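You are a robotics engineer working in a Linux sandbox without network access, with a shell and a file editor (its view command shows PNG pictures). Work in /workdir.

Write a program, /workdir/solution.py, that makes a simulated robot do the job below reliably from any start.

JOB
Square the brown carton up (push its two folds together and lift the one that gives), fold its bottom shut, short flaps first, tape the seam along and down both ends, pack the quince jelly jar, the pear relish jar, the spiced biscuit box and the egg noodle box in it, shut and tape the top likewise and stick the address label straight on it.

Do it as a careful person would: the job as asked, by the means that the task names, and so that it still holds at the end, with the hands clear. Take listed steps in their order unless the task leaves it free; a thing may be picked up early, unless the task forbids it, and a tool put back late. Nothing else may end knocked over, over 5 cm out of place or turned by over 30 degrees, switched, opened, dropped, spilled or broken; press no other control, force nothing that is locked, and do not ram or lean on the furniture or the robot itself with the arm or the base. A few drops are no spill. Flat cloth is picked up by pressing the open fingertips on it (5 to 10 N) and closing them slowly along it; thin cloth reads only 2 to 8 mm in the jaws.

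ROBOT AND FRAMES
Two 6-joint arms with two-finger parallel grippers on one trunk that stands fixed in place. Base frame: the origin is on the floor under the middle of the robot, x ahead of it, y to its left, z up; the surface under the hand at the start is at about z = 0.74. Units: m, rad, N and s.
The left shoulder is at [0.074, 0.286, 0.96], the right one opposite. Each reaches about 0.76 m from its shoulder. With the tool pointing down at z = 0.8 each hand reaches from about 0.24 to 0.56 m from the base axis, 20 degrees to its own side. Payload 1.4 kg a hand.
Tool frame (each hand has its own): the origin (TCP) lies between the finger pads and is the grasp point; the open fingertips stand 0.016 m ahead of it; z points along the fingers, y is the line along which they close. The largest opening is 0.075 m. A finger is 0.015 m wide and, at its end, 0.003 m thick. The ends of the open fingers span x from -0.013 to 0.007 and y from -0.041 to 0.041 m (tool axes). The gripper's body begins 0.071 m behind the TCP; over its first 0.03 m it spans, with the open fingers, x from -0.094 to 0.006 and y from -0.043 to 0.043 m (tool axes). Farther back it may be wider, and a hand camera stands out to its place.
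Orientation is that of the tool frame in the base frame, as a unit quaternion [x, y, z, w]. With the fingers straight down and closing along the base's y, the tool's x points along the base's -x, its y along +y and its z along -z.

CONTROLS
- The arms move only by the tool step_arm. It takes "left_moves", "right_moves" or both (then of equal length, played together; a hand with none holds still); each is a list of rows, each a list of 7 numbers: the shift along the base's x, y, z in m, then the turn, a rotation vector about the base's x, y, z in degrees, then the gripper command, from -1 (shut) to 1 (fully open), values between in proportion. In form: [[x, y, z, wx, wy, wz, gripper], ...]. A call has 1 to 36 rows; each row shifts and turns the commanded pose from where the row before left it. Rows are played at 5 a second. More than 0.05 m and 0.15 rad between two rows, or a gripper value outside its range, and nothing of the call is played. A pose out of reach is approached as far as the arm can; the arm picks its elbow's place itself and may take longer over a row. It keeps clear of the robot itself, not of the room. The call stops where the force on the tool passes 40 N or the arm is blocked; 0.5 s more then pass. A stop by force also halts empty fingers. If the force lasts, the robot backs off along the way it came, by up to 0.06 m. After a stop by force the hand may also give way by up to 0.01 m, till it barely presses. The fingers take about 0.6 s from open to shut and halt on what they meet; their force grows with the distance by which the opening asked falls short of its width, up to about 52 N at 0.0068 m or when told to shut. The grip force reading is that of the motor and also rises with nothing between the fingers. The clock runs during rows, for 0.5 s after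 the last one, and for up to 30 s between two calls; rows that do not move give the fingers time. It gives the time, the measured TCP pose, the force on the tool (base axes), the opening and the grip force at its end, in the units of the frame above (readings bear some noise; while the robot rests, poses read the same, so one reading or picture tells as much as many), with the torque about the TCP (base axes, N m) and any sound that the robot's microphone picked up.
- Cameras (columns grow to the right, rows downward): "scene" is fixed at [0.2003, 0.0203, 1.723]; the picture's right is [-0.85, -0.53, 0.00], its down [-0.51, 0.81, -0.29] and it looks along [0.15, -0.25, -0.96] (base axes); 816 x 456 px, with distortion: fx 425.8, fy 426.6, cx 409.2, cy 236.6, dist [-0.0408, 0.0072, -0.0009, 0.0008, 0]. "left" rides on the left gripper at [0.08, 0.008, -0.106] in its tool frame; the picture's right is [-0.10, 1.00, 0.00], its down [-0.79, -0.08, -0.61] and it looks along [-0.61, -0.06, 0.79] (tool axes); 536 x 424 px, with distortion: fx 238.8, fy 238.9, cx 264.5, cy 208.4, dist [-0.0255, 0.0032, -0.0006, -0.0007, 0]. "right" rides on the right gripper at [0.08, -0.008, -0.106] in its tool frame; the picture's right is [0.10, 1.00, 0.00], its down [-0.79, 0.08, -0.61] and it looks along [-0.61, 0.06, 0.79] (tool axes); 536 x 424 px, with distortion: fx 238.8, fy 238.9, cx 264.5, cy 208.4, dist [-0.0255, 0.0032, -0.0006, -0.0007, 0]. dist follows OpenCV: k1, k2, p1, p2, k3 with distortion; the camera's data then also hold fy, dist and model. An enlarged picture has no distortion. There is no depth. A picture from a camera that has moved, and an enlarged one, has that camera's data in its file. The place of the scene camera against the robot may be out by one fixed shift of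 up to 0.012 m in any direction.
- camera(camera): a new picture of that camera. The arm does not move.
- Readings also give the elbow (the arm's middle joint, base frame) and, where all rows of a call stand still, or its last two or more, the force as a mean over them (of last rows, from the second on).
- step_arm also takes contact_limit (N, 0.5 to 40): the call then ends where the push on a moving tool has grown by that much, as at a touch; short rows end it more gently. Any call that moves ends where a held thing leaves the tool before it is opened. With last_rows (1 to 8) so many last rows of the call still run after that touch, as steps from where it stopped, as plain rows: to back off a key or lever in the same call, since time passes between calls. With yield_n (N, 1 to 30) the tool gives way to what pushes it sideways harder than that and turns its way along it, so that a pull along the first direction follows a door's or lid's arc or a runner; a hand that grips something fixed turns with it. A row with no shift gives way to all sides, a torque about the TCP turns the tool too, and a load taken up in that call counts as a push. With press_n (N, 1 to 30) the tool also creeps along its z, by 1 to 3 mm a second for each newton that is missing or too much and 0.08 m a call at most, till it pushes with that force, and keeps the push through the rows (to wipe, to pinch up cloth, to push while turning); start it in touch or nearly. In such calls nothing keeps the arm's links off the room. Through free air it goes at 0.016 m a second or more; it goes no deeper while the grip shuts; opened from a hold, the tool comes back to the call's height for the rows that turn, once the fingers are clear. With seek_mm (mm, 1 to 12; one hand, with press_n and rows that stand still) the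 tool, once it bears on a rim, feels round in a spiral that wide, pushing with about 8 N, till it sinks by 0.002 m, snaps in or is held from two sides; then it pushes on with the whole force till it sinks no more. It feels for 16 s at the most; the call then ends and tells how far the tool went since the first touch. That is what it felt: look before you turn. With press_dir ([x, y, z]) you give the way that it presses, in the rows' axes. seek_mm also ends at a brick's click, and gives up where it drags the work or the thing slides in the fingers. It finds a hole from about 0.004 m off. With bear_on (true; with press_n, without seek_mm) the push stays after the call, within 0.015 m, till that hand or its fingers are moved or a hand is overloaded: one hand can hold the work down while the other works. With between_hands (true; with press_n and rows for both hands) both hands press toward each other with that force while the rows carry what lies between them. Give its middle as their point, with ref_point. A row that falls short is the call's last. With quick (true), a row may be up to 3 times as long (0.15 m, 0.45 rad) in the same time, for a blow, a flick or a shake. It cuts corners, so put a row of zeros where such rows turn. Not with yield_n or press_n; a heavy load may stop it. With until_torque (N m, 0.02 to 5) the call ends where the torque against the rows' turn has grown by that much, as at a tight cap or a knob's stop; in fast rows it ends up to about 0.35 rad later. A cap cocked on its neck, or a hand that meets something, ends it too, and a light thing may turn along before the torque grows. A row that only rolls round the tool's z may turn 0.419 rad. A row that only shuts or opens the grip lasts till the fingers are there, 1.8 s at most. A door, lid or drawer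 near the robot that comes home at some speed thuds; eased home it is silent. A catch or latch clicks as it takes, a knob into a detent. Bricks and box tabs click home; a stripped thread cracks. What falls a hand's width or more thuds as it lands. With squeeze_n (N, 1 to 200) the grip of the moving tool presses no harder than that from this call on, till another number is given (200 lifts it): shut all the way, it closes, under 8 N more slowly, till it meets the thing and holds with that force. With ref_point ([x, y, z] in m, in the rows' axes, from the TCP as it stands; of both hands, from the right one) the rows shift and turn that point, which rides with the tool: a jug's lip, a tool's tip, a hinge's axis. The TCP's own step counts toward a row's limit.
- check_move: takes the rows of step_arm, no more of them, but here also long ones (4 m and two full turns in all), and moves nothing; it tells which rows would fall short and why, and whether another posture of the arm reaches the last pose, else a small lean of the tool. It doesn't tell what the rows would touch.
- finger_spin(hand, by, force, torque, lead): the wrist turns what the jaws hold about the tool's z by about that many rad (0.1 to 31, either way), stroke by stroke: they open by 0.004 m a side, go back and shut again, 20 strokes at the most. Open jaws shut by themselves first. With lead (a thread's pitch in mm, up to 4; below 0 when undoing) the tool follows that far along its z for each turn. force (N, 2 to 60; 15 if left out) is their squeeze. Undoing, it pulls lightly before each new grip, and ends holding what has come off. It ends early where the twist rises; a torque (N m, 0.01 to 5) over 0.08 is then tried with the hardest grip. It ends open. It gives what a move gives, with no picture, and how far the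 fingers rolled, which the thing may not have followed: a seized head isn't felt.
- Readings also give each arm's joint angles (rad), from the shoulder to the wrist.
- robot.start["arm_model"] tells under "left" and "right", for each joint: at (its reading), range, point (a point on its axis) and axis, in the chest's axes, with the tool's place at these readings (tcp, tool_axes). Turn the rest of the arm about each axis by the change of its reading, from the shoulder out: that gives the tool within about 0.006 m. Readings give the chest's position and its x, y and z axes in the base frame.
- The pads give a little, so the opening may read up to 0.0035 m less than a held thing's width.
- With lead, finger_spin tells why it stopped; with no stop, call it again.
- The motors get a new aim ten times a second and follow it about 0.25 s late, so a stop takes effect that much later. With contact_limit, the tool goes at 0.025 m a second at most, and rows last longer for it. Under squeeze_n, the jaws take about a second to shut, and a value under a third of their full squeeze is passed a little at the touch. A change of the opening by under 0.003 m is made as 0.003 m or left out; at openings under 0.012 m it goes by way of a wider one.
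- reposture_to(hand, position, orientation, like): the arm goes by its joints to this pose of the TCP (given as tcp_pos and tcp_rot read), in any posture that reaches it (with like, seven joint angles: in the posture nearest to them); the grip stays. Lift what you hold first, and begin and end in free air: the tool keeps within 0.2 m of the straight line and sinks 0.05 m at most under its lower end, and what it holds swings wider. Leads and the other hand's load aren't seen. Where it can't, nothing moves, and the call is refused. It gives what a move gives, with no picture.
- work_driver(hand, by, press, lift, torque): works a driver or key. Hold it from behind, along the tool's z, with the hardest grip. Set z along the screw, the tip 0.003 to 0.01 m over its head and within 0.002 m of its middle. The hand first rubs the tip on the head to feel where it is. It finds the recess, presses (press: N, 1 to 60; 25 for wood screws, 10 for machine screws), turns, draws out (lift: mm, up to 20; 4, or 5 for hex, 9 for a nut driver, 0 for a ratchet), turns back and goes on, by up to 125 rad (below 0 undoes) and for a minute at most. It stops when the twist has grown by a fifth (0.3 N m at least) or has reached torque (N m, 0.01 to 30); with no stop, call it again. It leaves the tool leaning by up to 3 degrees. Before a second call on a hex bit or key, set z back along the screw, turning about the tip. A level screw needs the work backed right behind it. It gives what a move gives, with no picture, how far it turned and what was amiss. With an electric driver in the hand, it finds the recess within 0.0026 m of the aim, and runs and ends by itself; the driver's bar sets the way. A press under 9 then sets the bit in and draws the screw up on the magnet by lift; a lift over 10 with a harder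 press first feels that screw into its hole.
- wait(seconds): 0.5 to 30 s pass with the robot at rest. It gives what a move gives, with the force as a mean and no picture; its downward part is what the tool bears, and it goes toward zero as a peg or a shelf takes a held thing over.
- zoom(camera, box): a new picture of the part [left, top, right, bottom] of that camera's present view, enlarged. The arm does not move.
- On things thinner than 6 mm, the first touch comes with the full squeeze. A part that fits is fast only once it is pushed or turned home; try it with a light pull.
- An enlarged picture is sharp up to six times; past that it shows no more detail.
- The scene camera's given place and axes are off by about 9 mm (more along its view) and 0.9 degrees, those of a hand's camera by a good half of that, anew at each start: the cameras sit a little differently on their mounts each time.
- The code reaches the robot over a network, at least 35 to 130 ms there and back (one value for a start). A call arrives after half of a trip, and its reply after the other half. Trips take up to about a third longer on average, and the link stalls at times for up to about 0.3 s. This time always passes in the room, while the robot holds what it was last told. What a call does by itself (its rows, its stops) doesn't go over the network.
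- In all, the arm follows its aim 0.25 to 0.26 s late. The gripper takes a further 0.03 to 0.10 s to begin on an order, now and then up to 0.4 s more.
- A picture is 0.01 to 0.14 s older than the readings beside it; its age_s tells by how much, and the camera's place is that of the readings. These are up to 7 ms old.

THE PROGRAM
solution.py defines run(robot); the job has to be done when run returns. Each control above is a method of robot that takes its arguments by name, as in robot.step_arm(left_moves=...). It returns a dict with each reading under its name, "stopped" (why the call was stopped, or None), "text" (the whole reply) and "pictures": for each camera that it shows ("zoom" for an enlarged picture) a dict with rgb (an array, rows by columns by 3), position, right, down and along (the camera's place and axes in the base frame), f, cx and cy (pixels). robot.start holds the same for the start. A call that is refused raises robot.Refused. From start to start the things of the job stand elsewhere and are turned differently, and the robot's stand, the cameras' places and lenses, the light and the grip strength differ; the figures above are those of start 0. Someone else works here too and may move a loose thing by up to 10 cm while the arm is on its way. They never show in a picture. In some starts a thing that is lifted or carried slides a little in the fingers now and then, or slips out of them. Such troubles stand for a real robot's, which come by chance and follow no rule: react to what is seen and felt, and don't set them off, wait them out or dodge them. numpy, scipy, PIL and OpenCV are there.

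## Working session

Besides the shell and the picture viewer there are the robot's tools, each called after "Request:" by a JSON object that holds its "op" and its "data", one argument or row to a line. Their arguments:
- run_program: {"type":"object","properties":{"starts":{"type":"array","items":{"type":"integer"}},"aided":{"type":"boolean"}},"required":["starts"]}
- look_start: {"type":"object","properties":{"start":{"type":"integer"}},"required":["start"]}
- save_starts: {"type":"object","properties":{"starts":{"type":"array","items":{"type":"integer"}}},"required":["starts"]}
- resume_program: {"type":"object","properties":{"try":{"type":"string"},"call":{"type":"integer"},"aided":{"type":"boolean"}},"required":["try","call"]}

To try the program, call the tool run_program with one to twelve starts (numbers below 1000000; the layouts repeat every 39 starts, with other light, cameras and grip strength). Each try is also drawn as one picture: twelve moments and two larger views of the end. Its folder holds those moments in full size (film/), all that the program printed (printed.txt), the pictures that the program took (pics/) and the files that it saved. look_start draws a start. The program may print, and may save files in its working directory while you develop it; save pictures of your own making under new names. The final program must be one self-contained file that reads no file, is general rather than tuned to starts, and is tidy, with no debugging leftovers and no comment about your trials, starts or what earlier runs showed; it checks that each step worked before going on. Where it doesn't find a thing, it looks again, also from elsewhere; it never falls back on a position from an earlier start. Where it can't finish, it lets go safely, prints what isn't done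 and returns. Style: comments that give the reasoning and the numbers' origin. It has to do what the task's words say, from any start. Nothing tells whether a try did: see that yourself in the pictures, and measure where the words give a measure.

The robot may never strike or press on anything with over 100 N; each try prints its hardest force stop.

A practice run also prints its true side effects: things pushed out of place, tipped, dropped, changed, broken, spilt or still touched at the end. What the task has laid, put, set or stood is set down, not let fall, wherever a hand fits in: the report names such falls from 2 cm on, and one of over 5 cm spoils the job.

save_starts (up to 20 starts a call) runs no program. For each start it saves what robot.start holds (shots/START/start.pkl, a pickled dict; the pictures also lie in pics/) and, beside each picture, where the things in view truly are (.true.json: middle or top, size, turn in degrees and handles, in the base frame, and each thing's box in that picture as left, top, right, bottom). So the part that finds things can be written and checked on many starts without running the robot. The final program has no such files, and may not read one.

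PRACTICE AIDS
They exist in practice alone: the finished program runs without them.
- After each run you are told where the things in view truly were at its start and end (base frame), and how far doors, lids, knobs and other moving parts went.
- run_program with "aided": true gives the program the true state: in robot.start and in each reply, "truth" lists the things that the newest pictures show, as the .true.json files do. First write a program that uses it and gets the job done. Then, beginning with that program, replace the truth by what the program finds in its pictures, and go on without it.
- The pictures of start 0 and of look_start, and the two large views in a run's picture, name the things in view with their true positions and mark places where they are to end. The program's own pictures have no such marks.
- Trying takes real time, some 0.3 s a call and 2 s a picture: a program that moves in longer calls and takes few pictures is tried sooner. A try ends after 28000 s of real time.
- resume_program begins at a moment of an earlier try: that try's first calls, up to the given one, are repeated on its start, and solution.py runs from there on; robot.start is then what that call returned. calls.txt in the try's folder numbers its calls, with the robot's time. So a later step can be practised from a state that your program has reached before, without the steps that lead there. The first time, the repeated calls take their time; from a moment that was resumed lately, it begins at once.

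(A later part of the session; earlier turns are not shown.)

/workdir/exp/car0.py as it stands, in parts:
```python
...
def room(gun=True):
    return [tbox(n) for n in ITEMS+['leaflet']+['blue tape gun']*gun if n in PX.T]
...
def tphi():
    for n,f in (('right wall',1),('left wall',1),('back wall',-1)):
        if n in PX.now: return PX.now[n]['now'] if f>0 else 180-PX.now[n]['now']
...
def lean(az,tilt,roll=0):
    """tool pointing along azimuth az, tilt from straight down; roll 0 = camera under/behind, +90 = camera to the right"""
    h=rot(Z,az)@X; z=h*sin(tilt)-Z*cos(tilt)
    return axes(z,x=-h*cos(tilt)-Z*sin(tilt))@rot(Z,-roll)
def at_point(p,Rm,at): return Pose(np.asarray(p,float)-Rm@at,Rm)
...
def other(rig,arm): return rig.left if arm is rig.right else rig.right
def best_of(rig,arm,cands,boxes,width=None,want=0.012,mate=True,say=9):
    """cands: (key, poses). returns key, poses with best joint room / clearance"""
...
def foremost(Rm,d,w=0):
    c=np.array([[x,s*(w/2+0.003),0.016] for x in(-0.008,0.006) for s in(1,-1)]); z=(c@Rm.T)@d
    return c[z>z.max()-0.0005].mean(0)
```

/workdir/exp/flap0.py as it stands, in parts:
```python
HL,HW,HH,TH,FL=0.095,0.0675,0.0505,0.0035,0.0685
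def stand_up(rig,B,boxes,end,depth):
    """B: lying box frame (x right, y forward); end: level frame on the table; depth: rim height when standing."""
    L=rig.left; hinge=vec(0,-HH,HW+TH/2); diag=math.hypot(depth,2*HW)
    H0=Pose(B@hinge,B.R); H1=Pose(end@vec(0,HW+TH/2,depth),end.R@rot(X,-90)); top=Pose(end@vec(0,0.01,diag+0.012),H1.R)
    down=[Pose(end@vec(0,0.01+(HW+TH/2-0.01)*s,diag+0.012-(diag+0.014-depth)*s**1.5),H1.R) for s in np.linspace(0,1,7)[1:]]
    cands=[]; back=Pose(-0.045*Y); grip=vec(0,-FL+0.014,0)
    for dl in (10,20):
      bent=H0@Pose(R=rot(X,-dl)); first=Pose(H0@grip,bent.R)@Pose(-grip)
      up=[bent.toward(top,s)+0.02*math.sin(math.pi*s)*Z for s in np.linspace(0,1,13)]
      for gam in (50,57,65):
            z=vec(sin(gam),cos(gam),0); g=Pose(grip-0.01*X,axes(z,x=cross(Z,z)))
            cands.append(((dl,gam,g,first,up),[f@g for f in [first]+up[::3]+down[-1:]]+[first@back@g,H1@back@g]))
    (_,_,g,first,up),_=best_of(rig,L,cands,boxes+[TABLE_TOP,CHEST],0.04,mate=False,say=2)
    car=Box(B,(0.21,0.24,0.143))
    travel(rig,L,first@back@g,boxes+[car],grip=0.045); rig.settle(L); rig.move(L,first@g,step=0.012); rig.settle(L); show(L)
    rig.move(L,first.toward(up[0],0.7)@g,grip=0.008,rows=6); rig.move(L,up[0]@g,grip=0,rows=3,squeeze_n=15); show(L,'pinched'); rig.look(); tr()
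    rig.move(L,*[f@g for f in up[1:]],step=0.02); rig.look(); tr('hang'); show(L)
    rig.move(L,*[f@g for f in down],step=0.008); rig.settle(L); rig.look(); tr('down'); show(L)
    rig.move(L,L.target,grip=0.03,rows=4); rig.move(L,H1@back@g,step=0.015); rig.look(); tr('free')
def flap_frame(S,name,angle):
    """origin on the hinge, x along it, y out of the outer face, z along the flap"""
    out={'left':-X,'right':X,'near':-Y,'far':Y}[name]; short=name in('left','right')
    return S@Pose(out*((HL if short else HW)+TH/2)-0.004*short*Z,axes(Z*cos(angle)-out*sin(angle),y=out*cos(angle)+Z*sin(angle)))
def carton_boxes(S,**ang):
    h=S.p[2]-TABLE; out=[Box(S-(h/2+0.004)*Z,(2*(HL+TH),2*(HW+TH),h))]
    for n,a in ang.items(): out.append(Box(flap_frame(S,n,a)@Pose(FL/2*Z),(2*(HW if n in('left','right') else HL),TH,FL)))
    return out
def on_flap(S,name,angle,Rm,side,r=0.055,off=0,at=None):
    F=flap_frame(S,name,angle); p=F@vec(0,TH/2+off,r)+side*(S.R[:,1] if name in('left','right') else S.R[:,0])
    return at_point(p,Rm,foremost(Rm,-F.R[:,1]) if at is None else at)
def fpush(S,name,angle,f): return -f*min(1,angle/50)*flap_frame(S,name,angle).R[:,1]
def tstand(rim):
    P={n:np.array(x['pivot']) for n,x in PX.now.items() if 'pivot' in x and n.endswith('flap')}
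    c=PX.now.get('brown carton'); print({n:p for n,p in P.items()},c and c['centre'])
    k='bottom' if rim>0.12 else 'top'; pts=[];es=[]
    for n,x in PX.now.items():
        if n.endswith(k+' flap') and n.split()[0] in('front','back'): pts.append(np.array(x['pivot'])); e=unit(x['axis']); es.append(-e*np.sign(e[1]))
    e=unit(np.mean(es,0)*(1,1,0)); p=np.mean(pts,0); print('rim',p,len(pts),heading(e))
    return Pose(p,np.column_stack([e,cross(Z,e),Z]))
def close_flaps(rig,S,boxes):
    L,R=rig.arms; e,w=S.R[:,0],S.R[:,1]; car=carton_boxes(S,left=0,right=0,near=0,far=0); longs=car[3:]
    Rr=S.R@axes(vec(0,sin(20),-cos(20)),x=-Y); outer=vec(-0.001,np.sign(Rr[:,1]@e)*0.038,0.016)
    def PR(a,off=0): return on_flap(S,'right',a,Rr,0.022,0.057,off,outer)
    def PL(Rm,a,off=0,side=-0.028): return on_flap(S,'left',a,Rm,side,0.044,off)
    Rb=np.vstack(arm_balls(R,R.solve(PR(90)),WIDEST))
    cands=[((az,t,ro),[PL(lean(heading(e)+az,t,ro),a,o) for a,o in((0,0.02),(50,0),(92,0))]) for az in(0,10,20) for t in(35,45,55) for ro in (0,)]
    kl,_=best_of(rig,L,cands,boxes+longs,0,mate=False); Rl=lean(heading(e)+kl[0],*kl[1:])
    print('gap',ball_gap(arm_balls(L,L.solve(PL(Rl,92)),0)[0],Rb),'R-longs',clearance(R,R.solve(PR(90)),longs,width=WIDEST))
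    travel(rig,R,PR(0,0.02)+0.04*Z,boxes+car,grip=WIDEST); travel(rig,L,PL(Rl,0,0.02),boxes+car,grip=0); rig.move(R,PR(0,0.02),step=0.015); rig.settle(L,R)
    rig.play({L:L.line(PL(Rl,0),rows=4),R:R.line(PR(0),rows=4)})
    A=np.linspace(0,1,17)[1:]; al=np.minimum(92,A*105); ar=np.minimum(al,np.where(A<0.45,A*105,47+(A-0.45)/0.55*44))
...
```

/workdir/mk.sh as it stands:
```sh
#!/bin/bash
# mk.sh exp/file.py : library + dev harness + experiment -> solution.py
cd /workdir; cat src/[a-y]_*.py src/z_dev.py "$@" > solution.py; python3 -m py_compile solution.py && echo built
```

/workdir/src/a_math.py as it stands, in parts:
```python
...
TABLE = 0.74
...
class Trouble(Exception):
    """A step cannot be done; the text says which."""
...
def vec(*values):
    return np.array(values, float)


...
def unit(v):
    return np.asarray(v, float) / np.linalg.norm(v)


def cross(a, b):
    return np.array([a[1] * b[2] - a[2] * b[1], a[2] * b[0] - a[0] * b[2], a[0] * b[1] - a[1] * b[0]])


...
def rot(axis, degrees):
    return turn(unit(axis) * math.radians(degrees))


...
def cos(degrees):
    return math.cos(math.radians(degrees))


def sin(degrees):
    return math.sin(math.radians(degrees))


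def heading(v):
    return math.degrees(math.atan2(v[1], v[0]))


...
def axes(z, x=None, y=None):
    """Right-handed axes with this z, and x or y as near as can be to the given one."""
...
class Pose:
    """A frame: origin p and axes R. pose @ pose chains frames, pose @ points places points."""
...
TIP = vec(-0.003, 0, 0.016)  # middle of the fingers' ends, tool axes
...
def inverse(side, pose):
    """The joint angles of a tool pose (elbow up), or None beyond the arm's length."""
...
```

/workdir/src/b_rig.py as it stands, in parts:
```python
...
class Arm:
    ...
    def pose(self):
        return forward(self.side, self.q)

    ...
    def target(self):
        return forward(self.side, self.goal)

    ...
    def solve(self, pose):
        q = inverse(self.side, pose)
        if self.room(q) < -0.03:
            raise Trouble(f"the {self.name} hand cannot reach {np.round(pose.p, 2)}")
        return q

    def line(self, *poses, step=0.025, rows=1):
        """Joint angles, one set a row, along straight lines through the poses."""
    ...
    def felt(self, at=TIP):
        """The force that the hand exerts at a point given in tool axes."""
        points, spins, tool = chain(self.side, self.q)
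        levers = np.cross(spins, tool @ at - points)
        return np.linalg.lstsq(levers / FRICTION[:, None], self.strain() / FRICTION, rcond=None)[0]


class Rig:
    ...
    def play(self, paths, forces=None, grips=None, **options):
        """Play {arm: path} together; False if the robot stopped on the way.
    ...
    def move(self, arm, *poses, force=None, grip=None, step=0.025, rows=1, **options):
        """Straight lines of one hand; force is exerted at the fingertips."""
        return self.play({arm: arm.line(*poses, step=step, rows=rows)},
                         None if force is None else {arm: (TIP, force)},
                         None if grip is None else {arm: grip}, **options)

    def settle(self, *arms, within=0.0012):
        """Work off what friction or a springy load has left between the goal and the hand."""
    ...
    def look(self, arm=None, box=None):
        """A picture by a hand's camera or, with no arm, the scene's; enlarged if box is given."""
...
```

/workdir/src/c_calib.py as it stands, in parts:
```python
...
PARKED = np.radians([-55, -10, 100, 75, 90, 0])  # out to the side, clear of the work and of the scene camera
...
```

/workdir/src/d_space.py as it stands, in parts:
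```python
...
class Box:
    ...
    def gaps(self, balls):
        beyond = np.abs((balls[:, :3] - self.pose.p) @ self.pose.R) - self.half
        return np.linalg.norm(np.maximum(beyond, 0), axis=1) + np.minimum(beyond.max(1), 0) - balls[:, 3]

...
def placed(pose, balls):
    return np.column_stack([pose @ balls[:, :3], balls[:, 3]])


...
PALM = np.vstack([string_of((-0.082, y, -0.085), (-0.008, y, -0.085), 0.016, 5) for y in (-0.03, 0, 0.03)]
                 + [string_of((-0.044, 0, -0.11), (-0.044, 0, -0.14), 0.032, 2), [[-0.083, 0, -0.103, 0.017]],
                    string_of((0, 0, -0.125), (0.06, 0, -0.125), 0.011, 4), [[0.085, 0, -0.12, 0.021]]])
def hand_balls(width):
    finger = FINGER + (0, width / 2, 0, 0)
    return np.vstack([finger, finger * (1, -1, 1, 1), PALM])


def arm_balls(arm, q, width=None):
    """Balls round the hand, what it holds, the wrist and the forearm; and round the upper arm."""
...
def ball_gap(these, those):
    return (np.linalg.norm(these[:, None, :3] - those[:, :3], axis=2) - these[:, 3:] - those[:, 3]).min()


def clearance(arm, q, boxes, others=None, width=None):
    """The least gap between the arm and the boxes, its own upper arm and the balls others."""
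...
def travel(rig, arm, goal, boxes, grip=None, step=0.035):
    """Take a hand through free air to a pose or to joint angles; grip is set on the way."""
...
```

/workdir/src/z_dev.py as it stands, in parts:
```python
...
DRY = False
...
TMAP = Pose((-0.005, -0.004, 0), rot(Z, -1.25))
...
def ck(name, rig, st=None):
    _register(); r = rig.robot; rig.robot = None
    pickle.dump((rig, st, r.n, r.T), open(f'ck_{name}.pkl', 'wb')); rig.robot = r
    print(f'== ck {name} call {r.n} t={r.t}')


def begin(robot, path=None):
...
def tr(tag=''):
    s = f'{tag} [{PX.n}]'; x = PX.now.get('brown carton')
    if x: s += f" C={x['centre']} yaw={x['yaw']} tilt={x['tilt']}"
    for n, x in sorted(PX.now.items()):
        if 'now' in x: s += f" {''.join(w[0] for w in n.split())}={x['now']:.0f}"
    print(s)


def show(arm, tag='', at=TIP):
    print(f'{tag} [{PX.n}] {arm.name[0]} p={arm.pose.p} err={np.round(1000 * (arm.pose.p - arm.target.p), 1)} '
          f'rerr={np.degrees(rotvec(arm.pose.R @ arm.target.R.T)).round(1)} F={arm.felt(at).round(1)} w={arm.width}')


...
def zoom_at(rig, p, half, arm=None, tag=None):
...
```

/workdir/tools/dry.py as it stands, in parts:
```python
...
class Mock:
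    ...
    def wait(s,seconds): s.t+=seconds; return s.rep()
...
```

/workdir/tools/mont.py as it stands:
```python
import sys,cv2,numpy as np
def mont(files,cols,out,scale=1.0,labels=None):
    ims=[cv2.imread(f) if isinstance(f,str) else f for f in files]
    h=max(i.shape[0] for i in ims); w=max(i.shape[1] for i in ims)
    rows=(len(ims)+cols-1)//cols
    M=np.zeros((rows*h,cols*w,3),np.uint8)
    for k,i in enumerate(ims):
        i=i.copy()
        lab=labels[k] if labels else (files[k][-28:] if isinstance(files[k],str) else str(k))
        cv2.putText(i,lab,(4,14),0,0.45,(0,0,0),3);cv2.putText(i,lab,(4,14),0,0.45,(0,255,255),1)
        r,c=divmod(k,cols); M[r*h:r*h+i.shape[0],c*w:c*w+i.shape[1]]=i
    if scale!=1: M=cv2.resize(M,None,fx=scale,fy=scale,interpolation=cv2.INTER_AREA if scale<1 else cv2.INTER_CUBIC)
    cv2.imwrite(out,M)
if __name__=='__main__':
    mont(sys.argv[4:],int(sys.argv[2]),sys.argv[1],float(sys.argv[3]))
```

```bash
cd /workdir; ls runs/01[789]_start28/*.jpg runs/02[01]_start28/*.jpg; cat runs/019_start28/printed.txt | head -30
```

```text
runs/017_start28/k041_sil.jpg
runs/017_start28/k046_sil.jpg
runs/017_start28/k051_sil.jpg
runs/017_start28/k056_sil.jpg
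runs/017_start28/k061_sil.jpg
runs/017_start28/k066_sil.jpg
runs/017_start28/k077_gun.jpg
runs/017_start28/k086_gun.jpg
runs/017_start28/k095_gun.jpg
runs/017_start28/k115_head.jpg
runs/018_start28/k104_own.jpg
runs/018_start28/k105_z.jpg
runs/018_start28/k108_l.jpg
runs/018_start28/k109_l.jpg
runs/019_start28/k110_a.jpg
runs/019_start28/k112_b.jpg
runs/019_start28/k115_c.jpg
runs/019_start28/k117_th80.jpg
runs/019_start28/k119_th95.jpg
runs/019_start28/k121_th105.jpg
runs/019_start28/k123_th114.jpg
runs/019_start28/k126_up.jpg
runs/020_start28/k110_a.jpg
runs/020_start28/k112_b.jpg
runs/020_start28/k115_c.jpg
runs/020_start28/k117_th80.jpg
runs/020_start28/k119_th95.jpg
runs/020_start28/k121_th109.jpg
runs/020_start28/k124_up.jpg
runs/021_start28/k047_a.jpg
runs/021_start28/k058_b.jpg
runs/021_start28/k067_c.jpg
[103] th=55 want=[ 0.515 -0.29   0.842] roller=[ 0.506  -0.2926  0.8284] F=[-0.2  0.3  1.5]
 [103] bbf=0 btf=0 bw=178 fbf=0 ftf=0 lbf=0 ltf=0 lw=2
[107] th=55 want=[ 0.515 -0.29   0.782] roller=[ 0.5164 -0.29    0.7911] F=[ 1.2 -0.6 -1.1]
 [107] bbf=0 btf=0 bw=178 fbf=0 ftf=0 lbf=0 ltf=0 lw=2
[108] th=55 want=[ 0.515 -0.29   0.762] roller=[ 0.5165 -0.29    0.771 ] F=[ 1.2 -0.5 -0.9]
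 [108] bbf=0 btf=0 bw=178 fbf=0 ftf=0 lbf=0 ltf=0 lw=2
[109] th=55 want=[ 0.515 -0.29   0.762] roller=[ 0.493  -0.2889  0.7428] F=[ 1.7 -1.  -4.9]
 [109] bbf=0 btf=0 bw=178 fbf=0 ftf=0 lbf=0 ltf=0 lw=2
[111] th=55 want=[ 0.515 -0.26   0.762] roller=[ 0.4957 -0.2632  0.7435] F=[-0.7  0.3 -2.2]
 [111] C=[0.475, -0.171, 0.742] yaw=-115.0 tilt=0 bbf=0 btf=0 bw=178 fbf=-0 ftf=0 lbf=0 ltf=0 lw=2
[113] th=55 want=[ 0.515 -0.21   0.762] roller=[ 0.4951 -0.2138  0.7426] F=[-0.5  0.2 -1.5]
 [113] C=[0.475, -0.171, 0.742] yaw=-115.0 tilt=0 bw=178 fbf=-0 ftf=0 lbf=0 ltf=0 lw=2
[114] th=55 want=[ 0.515 -0.17   0.762] roller=[ 0.4961 -0.1731  0.7417] F=[-0.  -0.1 -1.3]
 [114] C=[0.475, -0.171, 0.742] yaw=-115.0 tilt=0 bw=178 fbf=-0 ftf=0 lbf=0 ltf=0 lw=2
== ck laid call 115 t=182.1
[116] th=80 want=[ 0.515 -0.17   0.762] roller=[ 0.4895 -0.1775  0.7403] F=[ 1.8 -0.6 -5.1]
 [116] C=[0.475, -0.171, 0.742] yaw=-115.0 tilt=0 bbf=0 btf=0 bw=178 fbf=-0 ftf=0 lbf=0 ltf=0 lw=2
[118] th=95 want=[ 0.515 -0.17   0.762] roller=[ 0.4884 -0.1766  0.7401] F=[ 5.3  0.9 -9.7]
 [118] C=[0.475, -0.171, 0.742] yaw=-115.0 tilt=0 bbf=0 btf=0 bw=178 fbf=-0 ftf=0 lbf=0 ltf=0 lw=2
[120] th=105 want=[ 0.515 -0.17   0.762] roller=[ 0.4884 -0.1759  0.7396] F=[ 5.4  2.  -9.9]
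 [120] C=[0.475, -0.171, 0.742] yaw=-115.0 tilt=0 bbf=0 btf=0 bw=178 fbf=-0 ftf=0 lbf=0 ltf=0 lw=2
[122] th=114 want=[ 0.515 -0.17   0.762] roller=[ 0.4903 -0.1749  0.7403] F=[ 3.1  1.6 -7. ]
 [122] C=[0.475, -0.171, 0.742] yaw=-115.0 tilt=0 bbf=0 btf=0 bw=178 fbf=-0 ftf=0 lbf=0 ltf=0 lw=2
[124] th=114 want=[ 0.515 -0.15   0.762] roller=[ 0.4911 -0.1579  0.7389] F=[ 2.7  1.4 -6.8]
 [124] C=[0.475, -0.171, 0.742] yaw=-115.0 tilt=0 bbf=0 btf=0 bw=178 fbf=-0 ftf=0 lbf=0 ltf=0 lw=2
[125] th=110 want=[ 0.515 -0.13   0.822] roller=[ 0.5156 -0.1264  0.834 ] F=[ 3.   1.2 -2.8]
 [125] C=[0.475, -0.171, 0.742] yaw=-115.0 tilt=0 btf=0 bw=178 fbf=-0 ftf=0 lbf=0 ltf=0 lw=2
```

```bash
cd /workdir && python3 tools/mont.py /tmp/m.png 3 0.6 runs/017_start28/k115_head.jpg runs/018_start28/k104_own.jpg runs/018_start28/k105_z.jpg runs/018_start28/k108_l.jpg runs/018_start28/k109_l.jpg runs/020_start28/k115_c.jpg; cat runs/020_start28/printed.txt | head -20
```

```text
[103] th=45 want=[ 0.515 -0.29   0.832] roller=[ 0.5071 -0.2935  0.8188] F=[-0.7  0.6  1.7]
[107] th=45 want=[ 0.515 -0.29   0.772] roller=[ 0.5179 -0.2884  0.7823] F=[ 0.6 -0.4 -0.6]
[108] th=45 want=[ 0.515 -0.29   0.752] roller=[ 0.5064 -0.2944  0.7524] F=[ 1.1 -0.9 -1.4]
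[109] th=45 want=[ 0.515 -0.29   0.752] roller=[ 0.5088 -0.2906  0.7518] F=[ 1.1 -0.2 -8.3]
[111] th=45 want=[ 0.515 -0.26   0.752] roller=[ 0.5096 -0.2662  0.7523] F=[-0.2  0.6 -8.1]
[113] th=45 want=[ 0.515 -0.21   0.752] roller=[ 0.5094 -0.2132  0.7509] F=[-0.7  0.7 -6.9]
[114] th=45 want=[ 0.515 -0.17   0.752] roller=[ 0.5104 -0.1722  0.7496] F=[-0.6  0.5 -6.7]
== ck laid call 115 t=181.9
[116] th=80 want=[ 0.515 -0.17   0.752] roller=[ 0.5098 -0.1652  0.7507] F=[  2.   -0.6 -10. ]
[118] th=95 want=[ 0.515 -0.17   0.752] roller=[ 0.5076 -0.1675  0.751 ] F=[  4.6   0.8 -12.5]
[120] th=109 want=[ 0.515 -0.17   0.752] roller=[ 0.5086 -0.1694  0.7515] F=[  2.8   1.3 -11.2]
[122] th=109 want=[ 0.515 -0.15   0.752] roller=[ 0.5125 -0.1536  0.7508] F=[-0.2 -0.1 -8. ]
[123] th=105 want=[ 0.515 -0.13   0.812] roller=[ 0.5183 -0.1267  0.8274] F=[ 4.7  1.9 -4.5]
```

View /tmp/m.png

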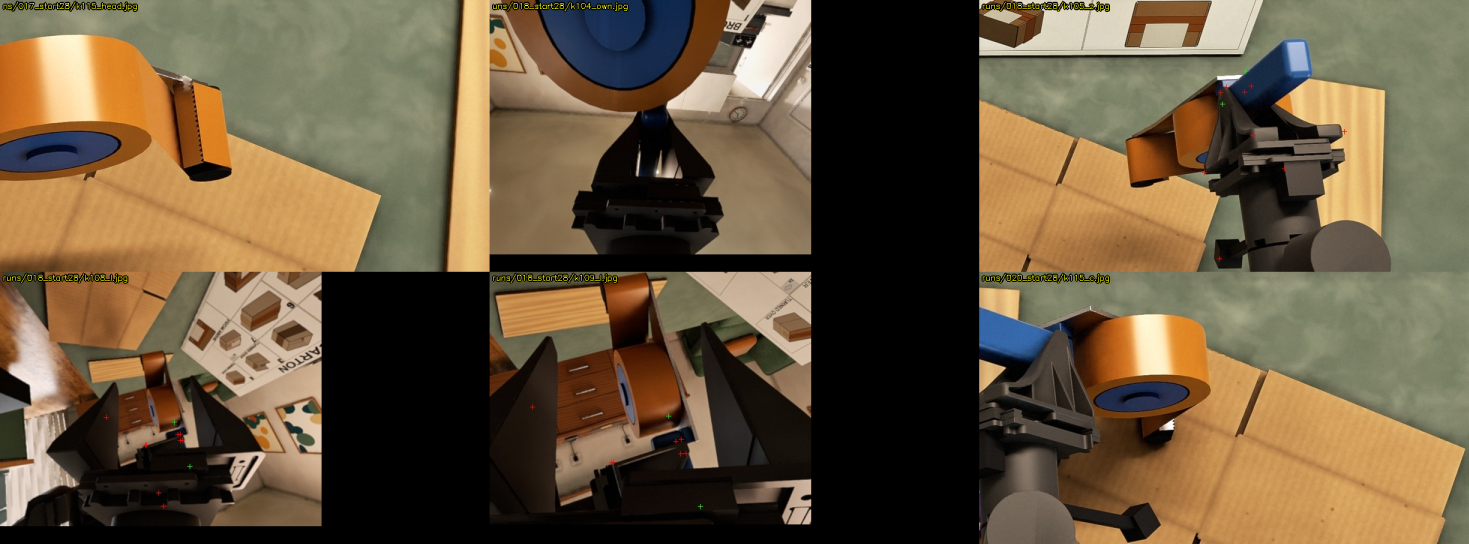

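```bash
cd /workdir && python3 - <<'E'
import cv2,numpy as np
a=cv2.imread('runs/017_start28/k115_head.jpg'); print(a.shape)
ims=[cv2.resize(a[80:330,200:450],None,fx=2,fy=2,interpolation=cv2.INTER_CUBIC)]
for f in ('k110_a','k115_c'):
    b=cv2.imread(f'runs/020_start28/{f}.jpg'); print(b.shape)
    ims.append(cv2.resize(b[130:380,180:430] if f=='k115_c' else b[110:360,280:530],None,fx=2,fy=2,interpolation=cv2.INTER_CUBIC))
top=np.hstack(ims)
bot=np.hstack([cv2.resize(cv2.imread(f'runs/020_start28/{f}.jpg'),(750,419)) for f in ('k121_th109','k124_up')])
cv2.imwrite('/tmp/m.png',np.vstack([top,bot]))
E
```

```text
(453, 816, 3)
(453, 816, 3)
(453, 816, 3)
```

View /tmp/m.png

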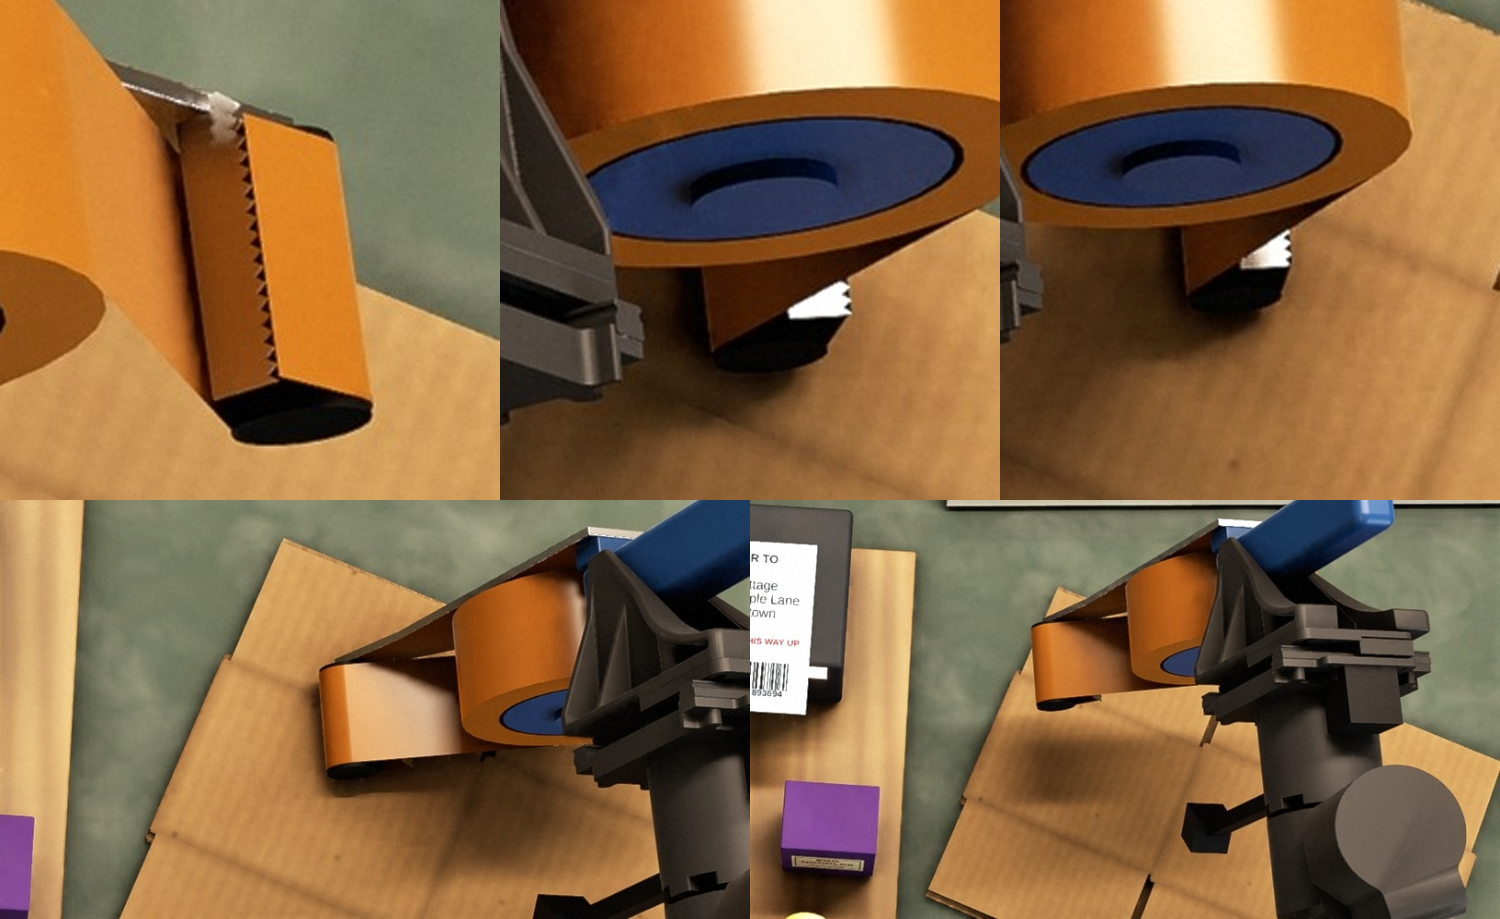

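```bash
cd /workdir && python3 - <<'E'
s=open('exp/flap0.py').read()
s=s[:s.index('def flap_frame')]
s=s.replace("    rig.move(L,L.target,grip=0.03,rows=4); rig.move(L,H1@back@g,step=0.015); rig.look(); tr('free')\n","    rig.move(L,L.target,force=-4*Z,rows=3); rig.look(); tr('pressed'); show(L)\n    return g\n")
s+='''def flap_frame(S,name,angle):
    """origin on the hinge, x along it, y out of the outer face, z along the flap"""
    across=rot(Z,-getattr(S,'skew',0))@Y; short=name in('left','right')
    p={'left':-X*(HL+TH/2),'right':X*(HL+TH/2),'near':-across*(HW+TH/2),'far':across*(HW+TH/2)}[name]
    out={'left':cross(Z,across),'right':cross(across,Z),'near':-Y,'far':Y}[name]
    return S@Pose(p-0.004*short*Z,axes(Z*cos(angle)-out*sin(angle),y=out*cos(angle)+Z*sin(angle)))
def flap_box(S,n,a): return Box(flap_frame(S,n,a)@Pose(FL/2*Z),(2*(HW if n in('left','right') else HL),TH,FL))
def carton_boxes(S,**ang):
    h=S.p[2]-TABLE; return [Box(S-(h/2+0.004)*Z,(2*(HL+TH),2*(HW+TH),h))]+[flap_box(S,n,a) for n,a in ang.items()]
def on_flap(S,name,angle,Rm,side,r=0.055,off=0,at=None):
    F=flap_frame(S,name,angle); along=F.R[:,0]*np.sign(F.R[:,0]@S.R[:,1 if name in('left','right') else 0])
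    return at_point(F@vec(0,TH/2+off,r)+side*along,Rm,foremost(Rm,-F.R[:,1]) if at is None else at)
def fpush(S,name,angle,f): return -f*flap_frame(S,name,angle).R[:,1]
def tstand(rim,S0=None):
    k='bottom' if rim>0.12 else 'top'; P={}; es=[]
    for n,x in PX.now.items():
        if n.endswith(k+' flap'):
            P[n.split()[0]]=np.array(x['pivot'])
            if n.split()[0] in('front','back'): e=unit(x['axis']); es.append(-e*np.sign(e[1]))
    if DRY or not es: S=S0+0; S.skew=getattr(S0,'skew',12); return S
    e=unit(np.mean(es,0)*(1,1,0)); w=cross(Z,e)
    if 'front' in P and 'back' in P:
        p=(P['front']+P['back'])/2; d=P['back']-P['front']; d*=np.sign(d@w); skew=math.degrees(math.atan2(d@e,d@w))
    else:
        skew=90-tphi(); n=[n for n in P if n in('front','back')][0]; across=rot(Z,-skew)@w
        p=P[n]+across*(HW+TH/2)*np.sign((S0.p-P[n])@w)
    S=Pose(p,np.column_stack([e,w,Z])); S.skew=skew; print('rim',p,'yaw %.1f skew %.1f'%(heading(e),skew)); return S
def sweep(rig,arm,S,name,P,a0,a1,f,step=8):
    A=np.linspace(a0,a1,2+int(abs(a1-a0)/step))[1:]
    return rig.play({arm:[arm.solve(P(a)) for a in A]},{arm:[(TIP,fpush(S,name,a,f)) for a in A]})
'''
open('exp/flap1.py','w').write(s)
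E
cat > exp/e18.py <<'E'
def run(robot):
    rig,K=begin(robot,'026_start28/ck_over.pkl'); L,R=rig.arms
    K=TMAP@Pose((0.5,-0.184,0.742),rot(Z,-90)); e,a=K.R[:,0],K.R[:,1]
    rig.move(L,L.target+0.01*Z,step=0.005); rig.move(L,L.target-0.05*a+0.03*Z); rig.move(R,R.target+0.1*Z)
    B=Pose(K@vec(0.012,0,0.069),K.R); end=Pose((0.41,-0.2,TABLE),rot(Z,-85))
    g=stand_up(rig,B,room(),end,0.1695)
    S=tstand(0.17,end+0.1695*Z); ck('held',rig,(S,g)); e=S.R[:,0]
    def st(tag,arm): rig.look(); tr(tag+' F=%s err=%s'%(arm.felt().round(1),(1000*(arm.pose.p-arm.target.p)).round()))
    longs=[flap_box(S,'near',0),flap_box(S,'far',0)]
    Rr=lean(heading(-e),25,0)
    def PR(a,off=0): return on_flap(S,'right',a,Rr,np.interp(a,(0,30,80),(0.045,0.04,0.005)),0.056,off)
    Lb=np.vstack(arm_balls(L,L.goal))
    print([round(clearance(R,R.solve(PR(a)),longs,Lb,0),3) for a in range(0,151,15)])
    travel(rig,R,PR(0,0.02),room()+carton_boxes(S,left=0,right=0,near=0,far=0),grip=0); rig.settle(R); rig.move(R,PR(0),rows=3)
    for a0,a1 in ((0,15),(15,35),(35,60),(60,90)):
        sweep(rig,R,S,'right',PR,a0,a1,1); st(f'a={a1}',R)
    back=60
    for top,F in ((90,0),(110,0),(135,0),(135,3)):
        if top>90: sweep(rig,R,S,'right',PR,back,top,1,12)
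        if F: rig.move(R,R.target,force=fpush(S,'right',135,F+1),rows=3)
        st(f'top={top} F={F}',R); back=top-75
        sweep(rig,R,S,'right',PR,top,back,0,15); st('   rest',R)
    S=tstand(0.17,S); sweep(rig,R,S,'right',PR,back,135,1,12); rig.move(R,R.target,force=-4*Z,rows=3); st('hold',R)
    away=flap_frame(S,'far',0).R[:,2]*0.045
    rig.move(L,L.target,grip=0.03,rows=4); rig.move(L,L.target+away,step=0.015); st('L off',L); S=tstand(0.17,S)
    Rl=lean(heading(e),33,0)
    def PL(a,off=0): return on_flap(S,'left',a,Rl,0,0.056,off)
    print([round(clearance(L,L.solve(PL(a)),longs,np.vstack(arm_balls(R,R.goal)),0),3) for a in range(0,151,15)])
    travel(rig,L,PL(0,0.02),room()+carton_boxes(S,left=0,near=0,far=0),grip=0); rig.settle(L); rig.move(L,PL(0),rows=3)
    for a0,a1 in ((0,35),(35,90),(90,135)):
        sweep(rig,L,S,'left',PL,a0,a1,1); st(f'a={a1}',L)
    rig.move(L,L.target,force=-4*Z,rows=3); rig.robot.wait(seconds=10); st('both',L)
    rig.play({x:x.line(x.target-0.13*x.target.R[:,2],step=0.02) for x in rig.arms}); st('free',L); S=tstand(0.17,S); ck('shorts',rig,(S,g)); zoom_at(rig,S.p,0.15,tag='shorts')
E
./mk.sh exp/car0.py exp/flap1.py exp/e18.py && python3 tools/dry.py -v | grep -v '\] *[a-z]*=\|^[A-Za-z ]*\[[0-9]*\]' | tail -20
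```

```text
built
best (20, 65) room 0.46 clear 0.029
== ck held call 151 t=32.5
[np.float64(0.02), np.float64(0.017), np.float64(0.015), np.float64(0.019), np.float64(0.02), np.float64(0.005), np.float64(0.0), np.float64(-0.001), np.float64(0.001), np.float64(0.004), np.float64(0.006)]
[np.float64(0.059), np.float64(0.055), np.float64(0.05), np.float64(0.039), np.float64(0.02), np.float64(0.009), np.float64(0.002), np.float64(-0.003), np.float64(-0.003), np.float64(0.0), np.float64(0.011)]

"/workdir/tools/dry.py", line 45, in <module>
    with contextlib.redirect_stdout(buf if '-v' not in sys.argv else sys.stdout): g['run'](mk)
                                                                                  ~~~~~~~~^^^^
  File "/workdir/solution.py", line 972, in run
    rig.play({x:x.line(x.target-0.13*x.target.R[:,2],step=0.02) for x in rig.arms}); st('free',L); S=tstand(0.17,S); ck('shorts',rig,(S,g)); zoom_at(rig,S.p,0.15,tag='shorts')
                ~~~~~~^^^^^^^^^^^^^^^^^^^^^^^^^^^^^^^^^^^^^^^^^
  File "/workdir/solution.py", line 245, in line
    path += [self.solve(start.toward(end, k / count)) for k in range(1, count + 1)]
             ~~~~~~~~~~^^^^^^^^^^^^^^^^^^^^^^^^^^^^^^
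  File "/workdir/solution.py", line 237, in solve
    raise Trouble(f"the {self.name} hand cannot reach {np.round(pose.p, 2)}")
sol.Trouble: the right hand cannot reach [ 0.44 -0.31  1.  ]
```

```bash
cd /workdir && python3 - <<'E'
s=open('exp/flap1.py').read()
s=s.replace("""along=F.R[:,0]*np.sign(F.R[:,0]@S.R[:,1 if name in('left','right') else 0])
    return at_point(F@vec(0,TH/2+off,r)+side*along,Rm,""","""k=S.R[:,1 if name in('left','right') else 0]; p=F@vec(0,TH/2+off,r)
    return at_point(p+F.R[:,0]*(side-(p-S.p)@k)/(F.R[:,0]@k),Rm,""")
open('exp/flap1.py','w').write(s)
s=open('exp/e18.py').read()
s=s.replace("(0.045,0.04,0.005)","(0.045,0.04,0.0)").replace("x.line(x.target-0.13*x.target.R[:,2],step=0.02)","x.line(x.target+0.09*Z+0.03*x.side*e,step=0.02)")
open('exp/e18.py','w').write(s)
E
./mk.sh exp/car0.py exp/flap1.py exp/e18.py && python3 tools/dry.py -v | grep -v '\] *[a-z]*=\|^[A-Za-z ]*\[[0-9]*\]' | sed 's/np.float64//g' | tail -20; grep -n "PARKED\|^SURVEY" -A3 src/c_calib.py | head -30
```

```text
built
best (20, 65) room 0.46 clear 0.029
== ck held call 151 t=32.5
[(0.019), (0.019), (0.02), (0.028), (0.022), (0.008), (0.007), (0.008), (0.008), (0.012), (0.017)]

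Traceback (most recent call last):
  File "/workdir/tools/dry.py", line 45, in <module>
    with contextlib.redirect_stdout(buf if '-v' not in sys.argv else sys.stdout): g['run'](mk)
                                                                                  ~~~~~~~~^^^^
  File "/workdir/solution.py", line 967, in run
    print([round(clearance(L,L.solve(PL(a)),longs,np.vstack(arm_balls(R,R.goal)),0),3) for a in range(0,151,15)])
                             ~~~~~~~^^^^^^^
  File "/workdir/solution.py", line 237, in solve
    raise Trouble(f"the {self.name} hand cannot reach {np.round(pose.p, 2)}")
sol.Trouble: the left hand cannot reach [ 0.41 -0.15  0.95]

169:SURVEY = np.radians([[-25, -20, 120, 60, 60, -80], [30, 35, 75, 80, 115, -65], [55, 25, 105, 75, 135, -100],
170-                     [60, 0, 135, 10, 135, -55], [55, 45, 50, 80, 120, 35], [30, 15, 90, 80, 110, 90],
171-                     [-10, 5, 130, 15, 35, 85], [-35, 25, 105, 80, 50, 70]])
172:PARKED = np.radians([-55, -10, 100, 75, 90, 0])  # out to the side, clear of the work and of the scene camera
173-
174-
175-def calibrate(rig):
--
177:    rig.play({arm: joint_line(arm.side, arm.goal, PARKED) for arm in rig.arms})
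178-    views = [rig.look()]
179-    for arm in rig.arms:
180-        for q in SURVEY:
--
183:        rig.play({arm: joint_line(arm.side, arm.goal, PARKED)})
184-    survey = Survey(views)
185-    survey.rough()
186-    fitting = survey.adjust()
```

```bash
cd /workdir && python3 - <<'E'
s=open('exp/e18.py').read()
s=s.replace("""    Rl=lean(heading(e),33,0)
    def PL(a,off=0): return on_flap(S,'left',a,Rl,0,0.056,off)
""","""    longs=[flap_box(S,'near',0),flap_box(S,'far',0)]
    (az,t,ro,sd),_=best_of(rig,L,[((az,t,ro,sd),[on_flap(S,'left',a,lean(heading(e)+az,t,ro),sd,0.056) for a in (0,90,115,135)]) for az in (0,10,20,30) for t in (30,36,42) for ro in (-30,-15,0,15,30) for sd in (-0.01,0,0.01,0.02)],longs+[flap_box(S,'left',135)][:0],0)
    Rl=lean(heading(e)+az,t,ro)
    def PL(a,off=0): return on_flap(S,'left',a,Rl,sd,0.056,off)
""").replace("end=Pose((0.41,-0.2,TABLE),rot(Z,-85))","end=Pose((0.40,-0.19,TABLE),rot(Z,-75))")
open('exp/e18.py','w').write(s)
E
./mk.sh exp/car0.py exp/flap1.py exp/e18.py && python3 tools/dry.py -v | grep -v '\] *[a-z]*=\|^[A-Za-z ]*\[[0-9]*\]' | sed 's/np.float64//g' | tail -20
```

```text
built
best (20, 65) room 0.46 clear 0.029
== ck held call 151 t=32.5

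Traceback (most recent call last):
  File "/workdir/tools/dry.py", line 45, in <module>
    with contextlib.redirect_stdout(buf if '-v' not in sys.argv else sys.stdout): g['run'](mk)
                                                                                  ~~~~~~~~^^^^
  File "/workdir/solution.py", line 952, in run
    print([round(clearance(R,R.solve(PR(a)),longs,Lb,0),3) for a in range(0,151,15)])
                             ~~~~~~~^^^^^^^
  File "/workdir/solution.py", line 237, in solve
    raise Trouble(f"the {self.name} hand cannot reach {np.round(pose.p, 2)}")
sol.Trouble: the right hand cannot reach [ 0.47 -0.3   0.97]
```

```bash
cd /workdir && cat >> exp/flap1.py <<'E'
def plan_push(rig,arm,S,name,angles,boxes,sides,r=0.056,mate=True,hand=0):
    """orientation and side for pushing a flap through the angles"""
    o=other(rig,arm); ob=np.vstack(arm_balls(o,o.goal)) if mate else None; best=[]; mid=on_flap(S,name,45,np.eye(3),0).p
    az0=heading(mid-vec(0.06,-0.3*arm.side,0)); H=hand_balls(hand); body=H[H[:,2]<-0.015]; fb=[flap_box(S,name,a) for a in angles]
    inward=-flap_frame(S,name,0).R[:,1]; sq=heading(inward)
    for az in range(-120,121,20):
      for t in (10,20,30,40,50):
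        R0=lean(az0+az,t)
        for ro in range(-180,180,15):
          Rm=R0@rot(Z,ro)
          for sd in sides:
            s=9
            for a,f in zip(angles,fb):
                T=on_flap(S,name,a,Rm,sd(a),r); c=min(f.gaps(placed(T,body)).min()*3,*(b.gaps(placed(T,H)).min() for b in boxes))
                s=min(s,c/0.015)
                if s<0.1: break
                q=inverse(arm.side,T); s=min(s,arm.room(q)/0.15)
                if s<0.1: break
                if mate: s=min(s,(ball_gap(arm_balls(arm,q,hand)[0],ob)-0.005)/0.015)
            if s>=0.1: best.append((s,az0+az,t,ro,Rm,sd))
    if not best: raise Trouble('no push')
    s,az,t,ro,Rm,sd=max(best,key=lambda b:b[0]); print('push',arm.name,name,len(best),'score %.2f az %.0f tilt %d roll %d side %.3f'%(s,az,t,ro,sd(90)))
    return lambda a,off=0: on_flap(S,name,a,Rm,sd(a),r,off)
E
python3 - <<'E'
s=open('/workdir/exp/e18.py').read()
i=s.index("    Rr=lean"); j=s.index("    travel(rig,R,PR(0,0.02)")
s=s[:i]+"    PR=plan_push(rig,R,S,'right',(135,90,0,45),longs,[lambda a,w=w:np.interp(a,(0,30,80),(0.045,0.04,w)) for w in (-0.015,0,0.015)])\n"+s[j:]
i=s.index("    (az,t,ro,sd),_"); j=s.index("    travel(rig,L,PL(0,0.02)")
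s=s[:i]+"    PL=plan_push(rig,L,S,'left',(135,90,0,45),longs,[lambda a,w=w:w for w in (-0.015,0,0.015)])\n"+s[j:]
s=s.replace("x.line(x.target+0.09*Z+0.03*x.side*e,step=0.02)","x.line(x.target+0.06*Z+0.02*x.side*e,step=0.02)")
s=s.replace("; st('free',L);","; st('up',L)\n    for x in rig.arms: travel(rig,x,PARKED,room()+carton_boxes(S,near=0,far=0))\n    st('free',L);")
open('/workdir/exp/e18.py','w').write(s)
E
./mk.sh exp/car0.py exp/flap1.py exp/e18.py && time python3 tools/dry.py -v | grep -v '\] *[a-z]*=\|^[A-Za-z ]*\[[0-9]*\]' | sed 's/np.float64//g' | tail -20
```

```text
built
best (20, 65) room 0.46 clear 0.029
== ck held call 151 t=32.5
push right right 87 score 0.91 az -32 tilt 20 roll 30 side 0.015

Traceback (most recent call last):
  File "/workdir/tools/dry.py", line 45, in <module>
    with contextlib.redirect_stdout(buf if '-v' not in sys.argv else sys.stdout): g['run'](mk)
                                                                                  ~~~~~~~~^^^^
  File "/workdir/solution.py", line 986, in run
    PL=plan_push(rig,L,S,'left',(135,90,0,45),longs,[lambda a,w=w:w for w in (-0.015,0,0.015)])
  File "/workdir/solution.py", line 960, in plan_push
    if not best: raise Trouble('no push')
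                 ^^^^^^^^^^^^^^^^^^^^^^^^
sol.Trouble: no push

real	0m2.336s
user	0m2.455s
sys	0m0.052s
```

```bash
cd /workdir && cat >> exp/flap1.py <<'E'
def plan_pinch(rig,arm,S,name,boxes,sides,gams):
    F=flap_frame(S,name,0); e=S.R[:,0]; cands=[]
    for sd in sides:
        for gam in gams:
            for sg in (1,-1):
                z=-Z*cos(gam)-e*sin(gam); T=Pose(F@((FL-0.014)*Z)+sd*e,axes(z,y=sg*F.R[:,1]))
                if flap_box(S,name,0).gaps(placed(T,PALM)).min()>0.006: cands.append(((sd,gam,sg),[T,T+0.04*Z]))
    return best_of(rig,arm,cands,boxes,0.03)[1]
E
cat > exp/e18.py <<'E'
def run(robot):
    rig,K=begin(robot,'026_start28/ck_over.pkl'); L,R=rig.arms
    K=TMAP@Pose((0.5,-0.184,0.742),rot(Z,-90)); e,a=K.R[:,0],K.R[:,1]
    rig.move(L,L.target+0.01*Z,step=0.005); rig.move(L,L.target-0.05*a+0.03*Z); rig.move(R,R.target+0.1*Z)
    B=Pose(K@vec(0.012,0,0.069),K.R); end=Pose((0.40,-0.19,TABLE),rot(Z,-75))
    g=stand_up(rig,B,room(),end,0.1695)
    S=tstand(0.17,end+0.1695*Z); ck('held',rig,(S,g)); e=S.R[:,0]
    def st(tag,arm): rig.look(); tr(tag+' F=%s err=%s'%(arm.felt().round(1),(1000*(arm.pose.p-arm.target.p)).round()))
    def longs(): return [flap_box(S,'near',0),flap_box(S,'far',0)]
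    PR=plan_push(rig,R,S,'right',(135,90,0,45),longs(),[lambda a,w=w:np.interp(a,(0,30,80),(0.045,0.04,w)) for w in (-0.015,0,0.015)])
    travel(rig,R,PR(0,0.02),room()+carton_boxes(S,left=0,right=0,near=0,far=0),grip=0); rig.settle(R); rig.move(R,PR(0),rows=3)
    for a0,a1 in ((0,15),(15,35),(35,60),(60,90)):
        sweep(rig,R,S,'right',PR,a0,a1,1); st(f'a={a1}',R)
    back=60
    for top,F in ((90,0),(110,0),(135,0),(135,3)):
        if top>90: sweep(rig,R,S,'right',PR,back,top,1,12)
        if F: rig.move(R,R.target,force=fpush(S,'right',135,F+1),rows=3)
        if top>90: st(f'top={top} F={F}',R)
        back=top-80; sweep(rig,R,S,'right',PR,top,back,0,15); st('   rest',R)
    ck('one',rig,(S,g)); S=tstand(0.17,S)
    T,Tup=plan_pinch(rig,R,S,'near',room()+[flap_box(S,'far',0)],(0.07,),(0,15,30,45))
    travel(rig,R,Tup,room()+carton_boxes(S,left=0,right=90,near=0,far=0),grip=0.035); rig.settle(R); rig.move(R,T,step=0.015); rig.settle(R)
    rig.move(R,T,grip=0.008,rows=4); rig.move(R,T,grip=0,rows=3,force=-4*Z,squeeze_n=15); st('R pinch',R)
    rig.move(L,L.target,grip=0.03,rows=4); rig.move(L,L.target+0.045*Z,step=0.015); st('L off',L); S=tstand(0.17,S)
    PL=plan_push(rig,L,S,'left',(135,90,0,45),longs(),[lambda a,w=w:w for w in (-0.015,0,0.015)])
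    travel(rig,L,PL(0,0.02),room()+carton_boxes(S,left=0,near=0,far=0),grip=0); rig.settle(L); rig.move(L,PL(0),rows=3)
    for a0,a1 in ((0,35),(35,90),(90,135)):
        sweep(rig,L,S,'left',PL,a0,a1,1); st(f'a={a1}',L)
    rig.move(L,L.target,force=fpush(S,'left',135,4),rows=3); rig.robot.wait(seconds=10); st('pressed',L)
    sweep(rig,L,S,'left',PL,135,50,0,15); st('   rest',L); S=tstand(0.17,S); ck('shorts',rig,(S,g)); zoom_at(rig,S.p,0.15,tag='shorts')
E
./mk.sh exp/car0.py exp/flap1.py exp/e18.py && time python3 tools/dry.py -v | grep -v '\] *[a-z]*=\|^[A-Za-z ]*\[[0-9]*\]' | sed 's/np.float64//g' | tail -20
```

```text
built
best (20, 65) room 0.46 clear 0.029
== ck held call 151 t=32.5
push right right 87 score 0.91 az -32 tilt 20 roll 30 side 0.015
== ck one call 179 t=57.6
best (0.07, 0, -1) room 0.17 clear 0.063
push left left 37 score 0.92 az -53 tilt 40 roll 0 side 0.015
== ck shorts call 209 t=100.8
dry run ok, robot time 101
real	0m2.684s
user	0m2.812s
sys	0m0.049s
```

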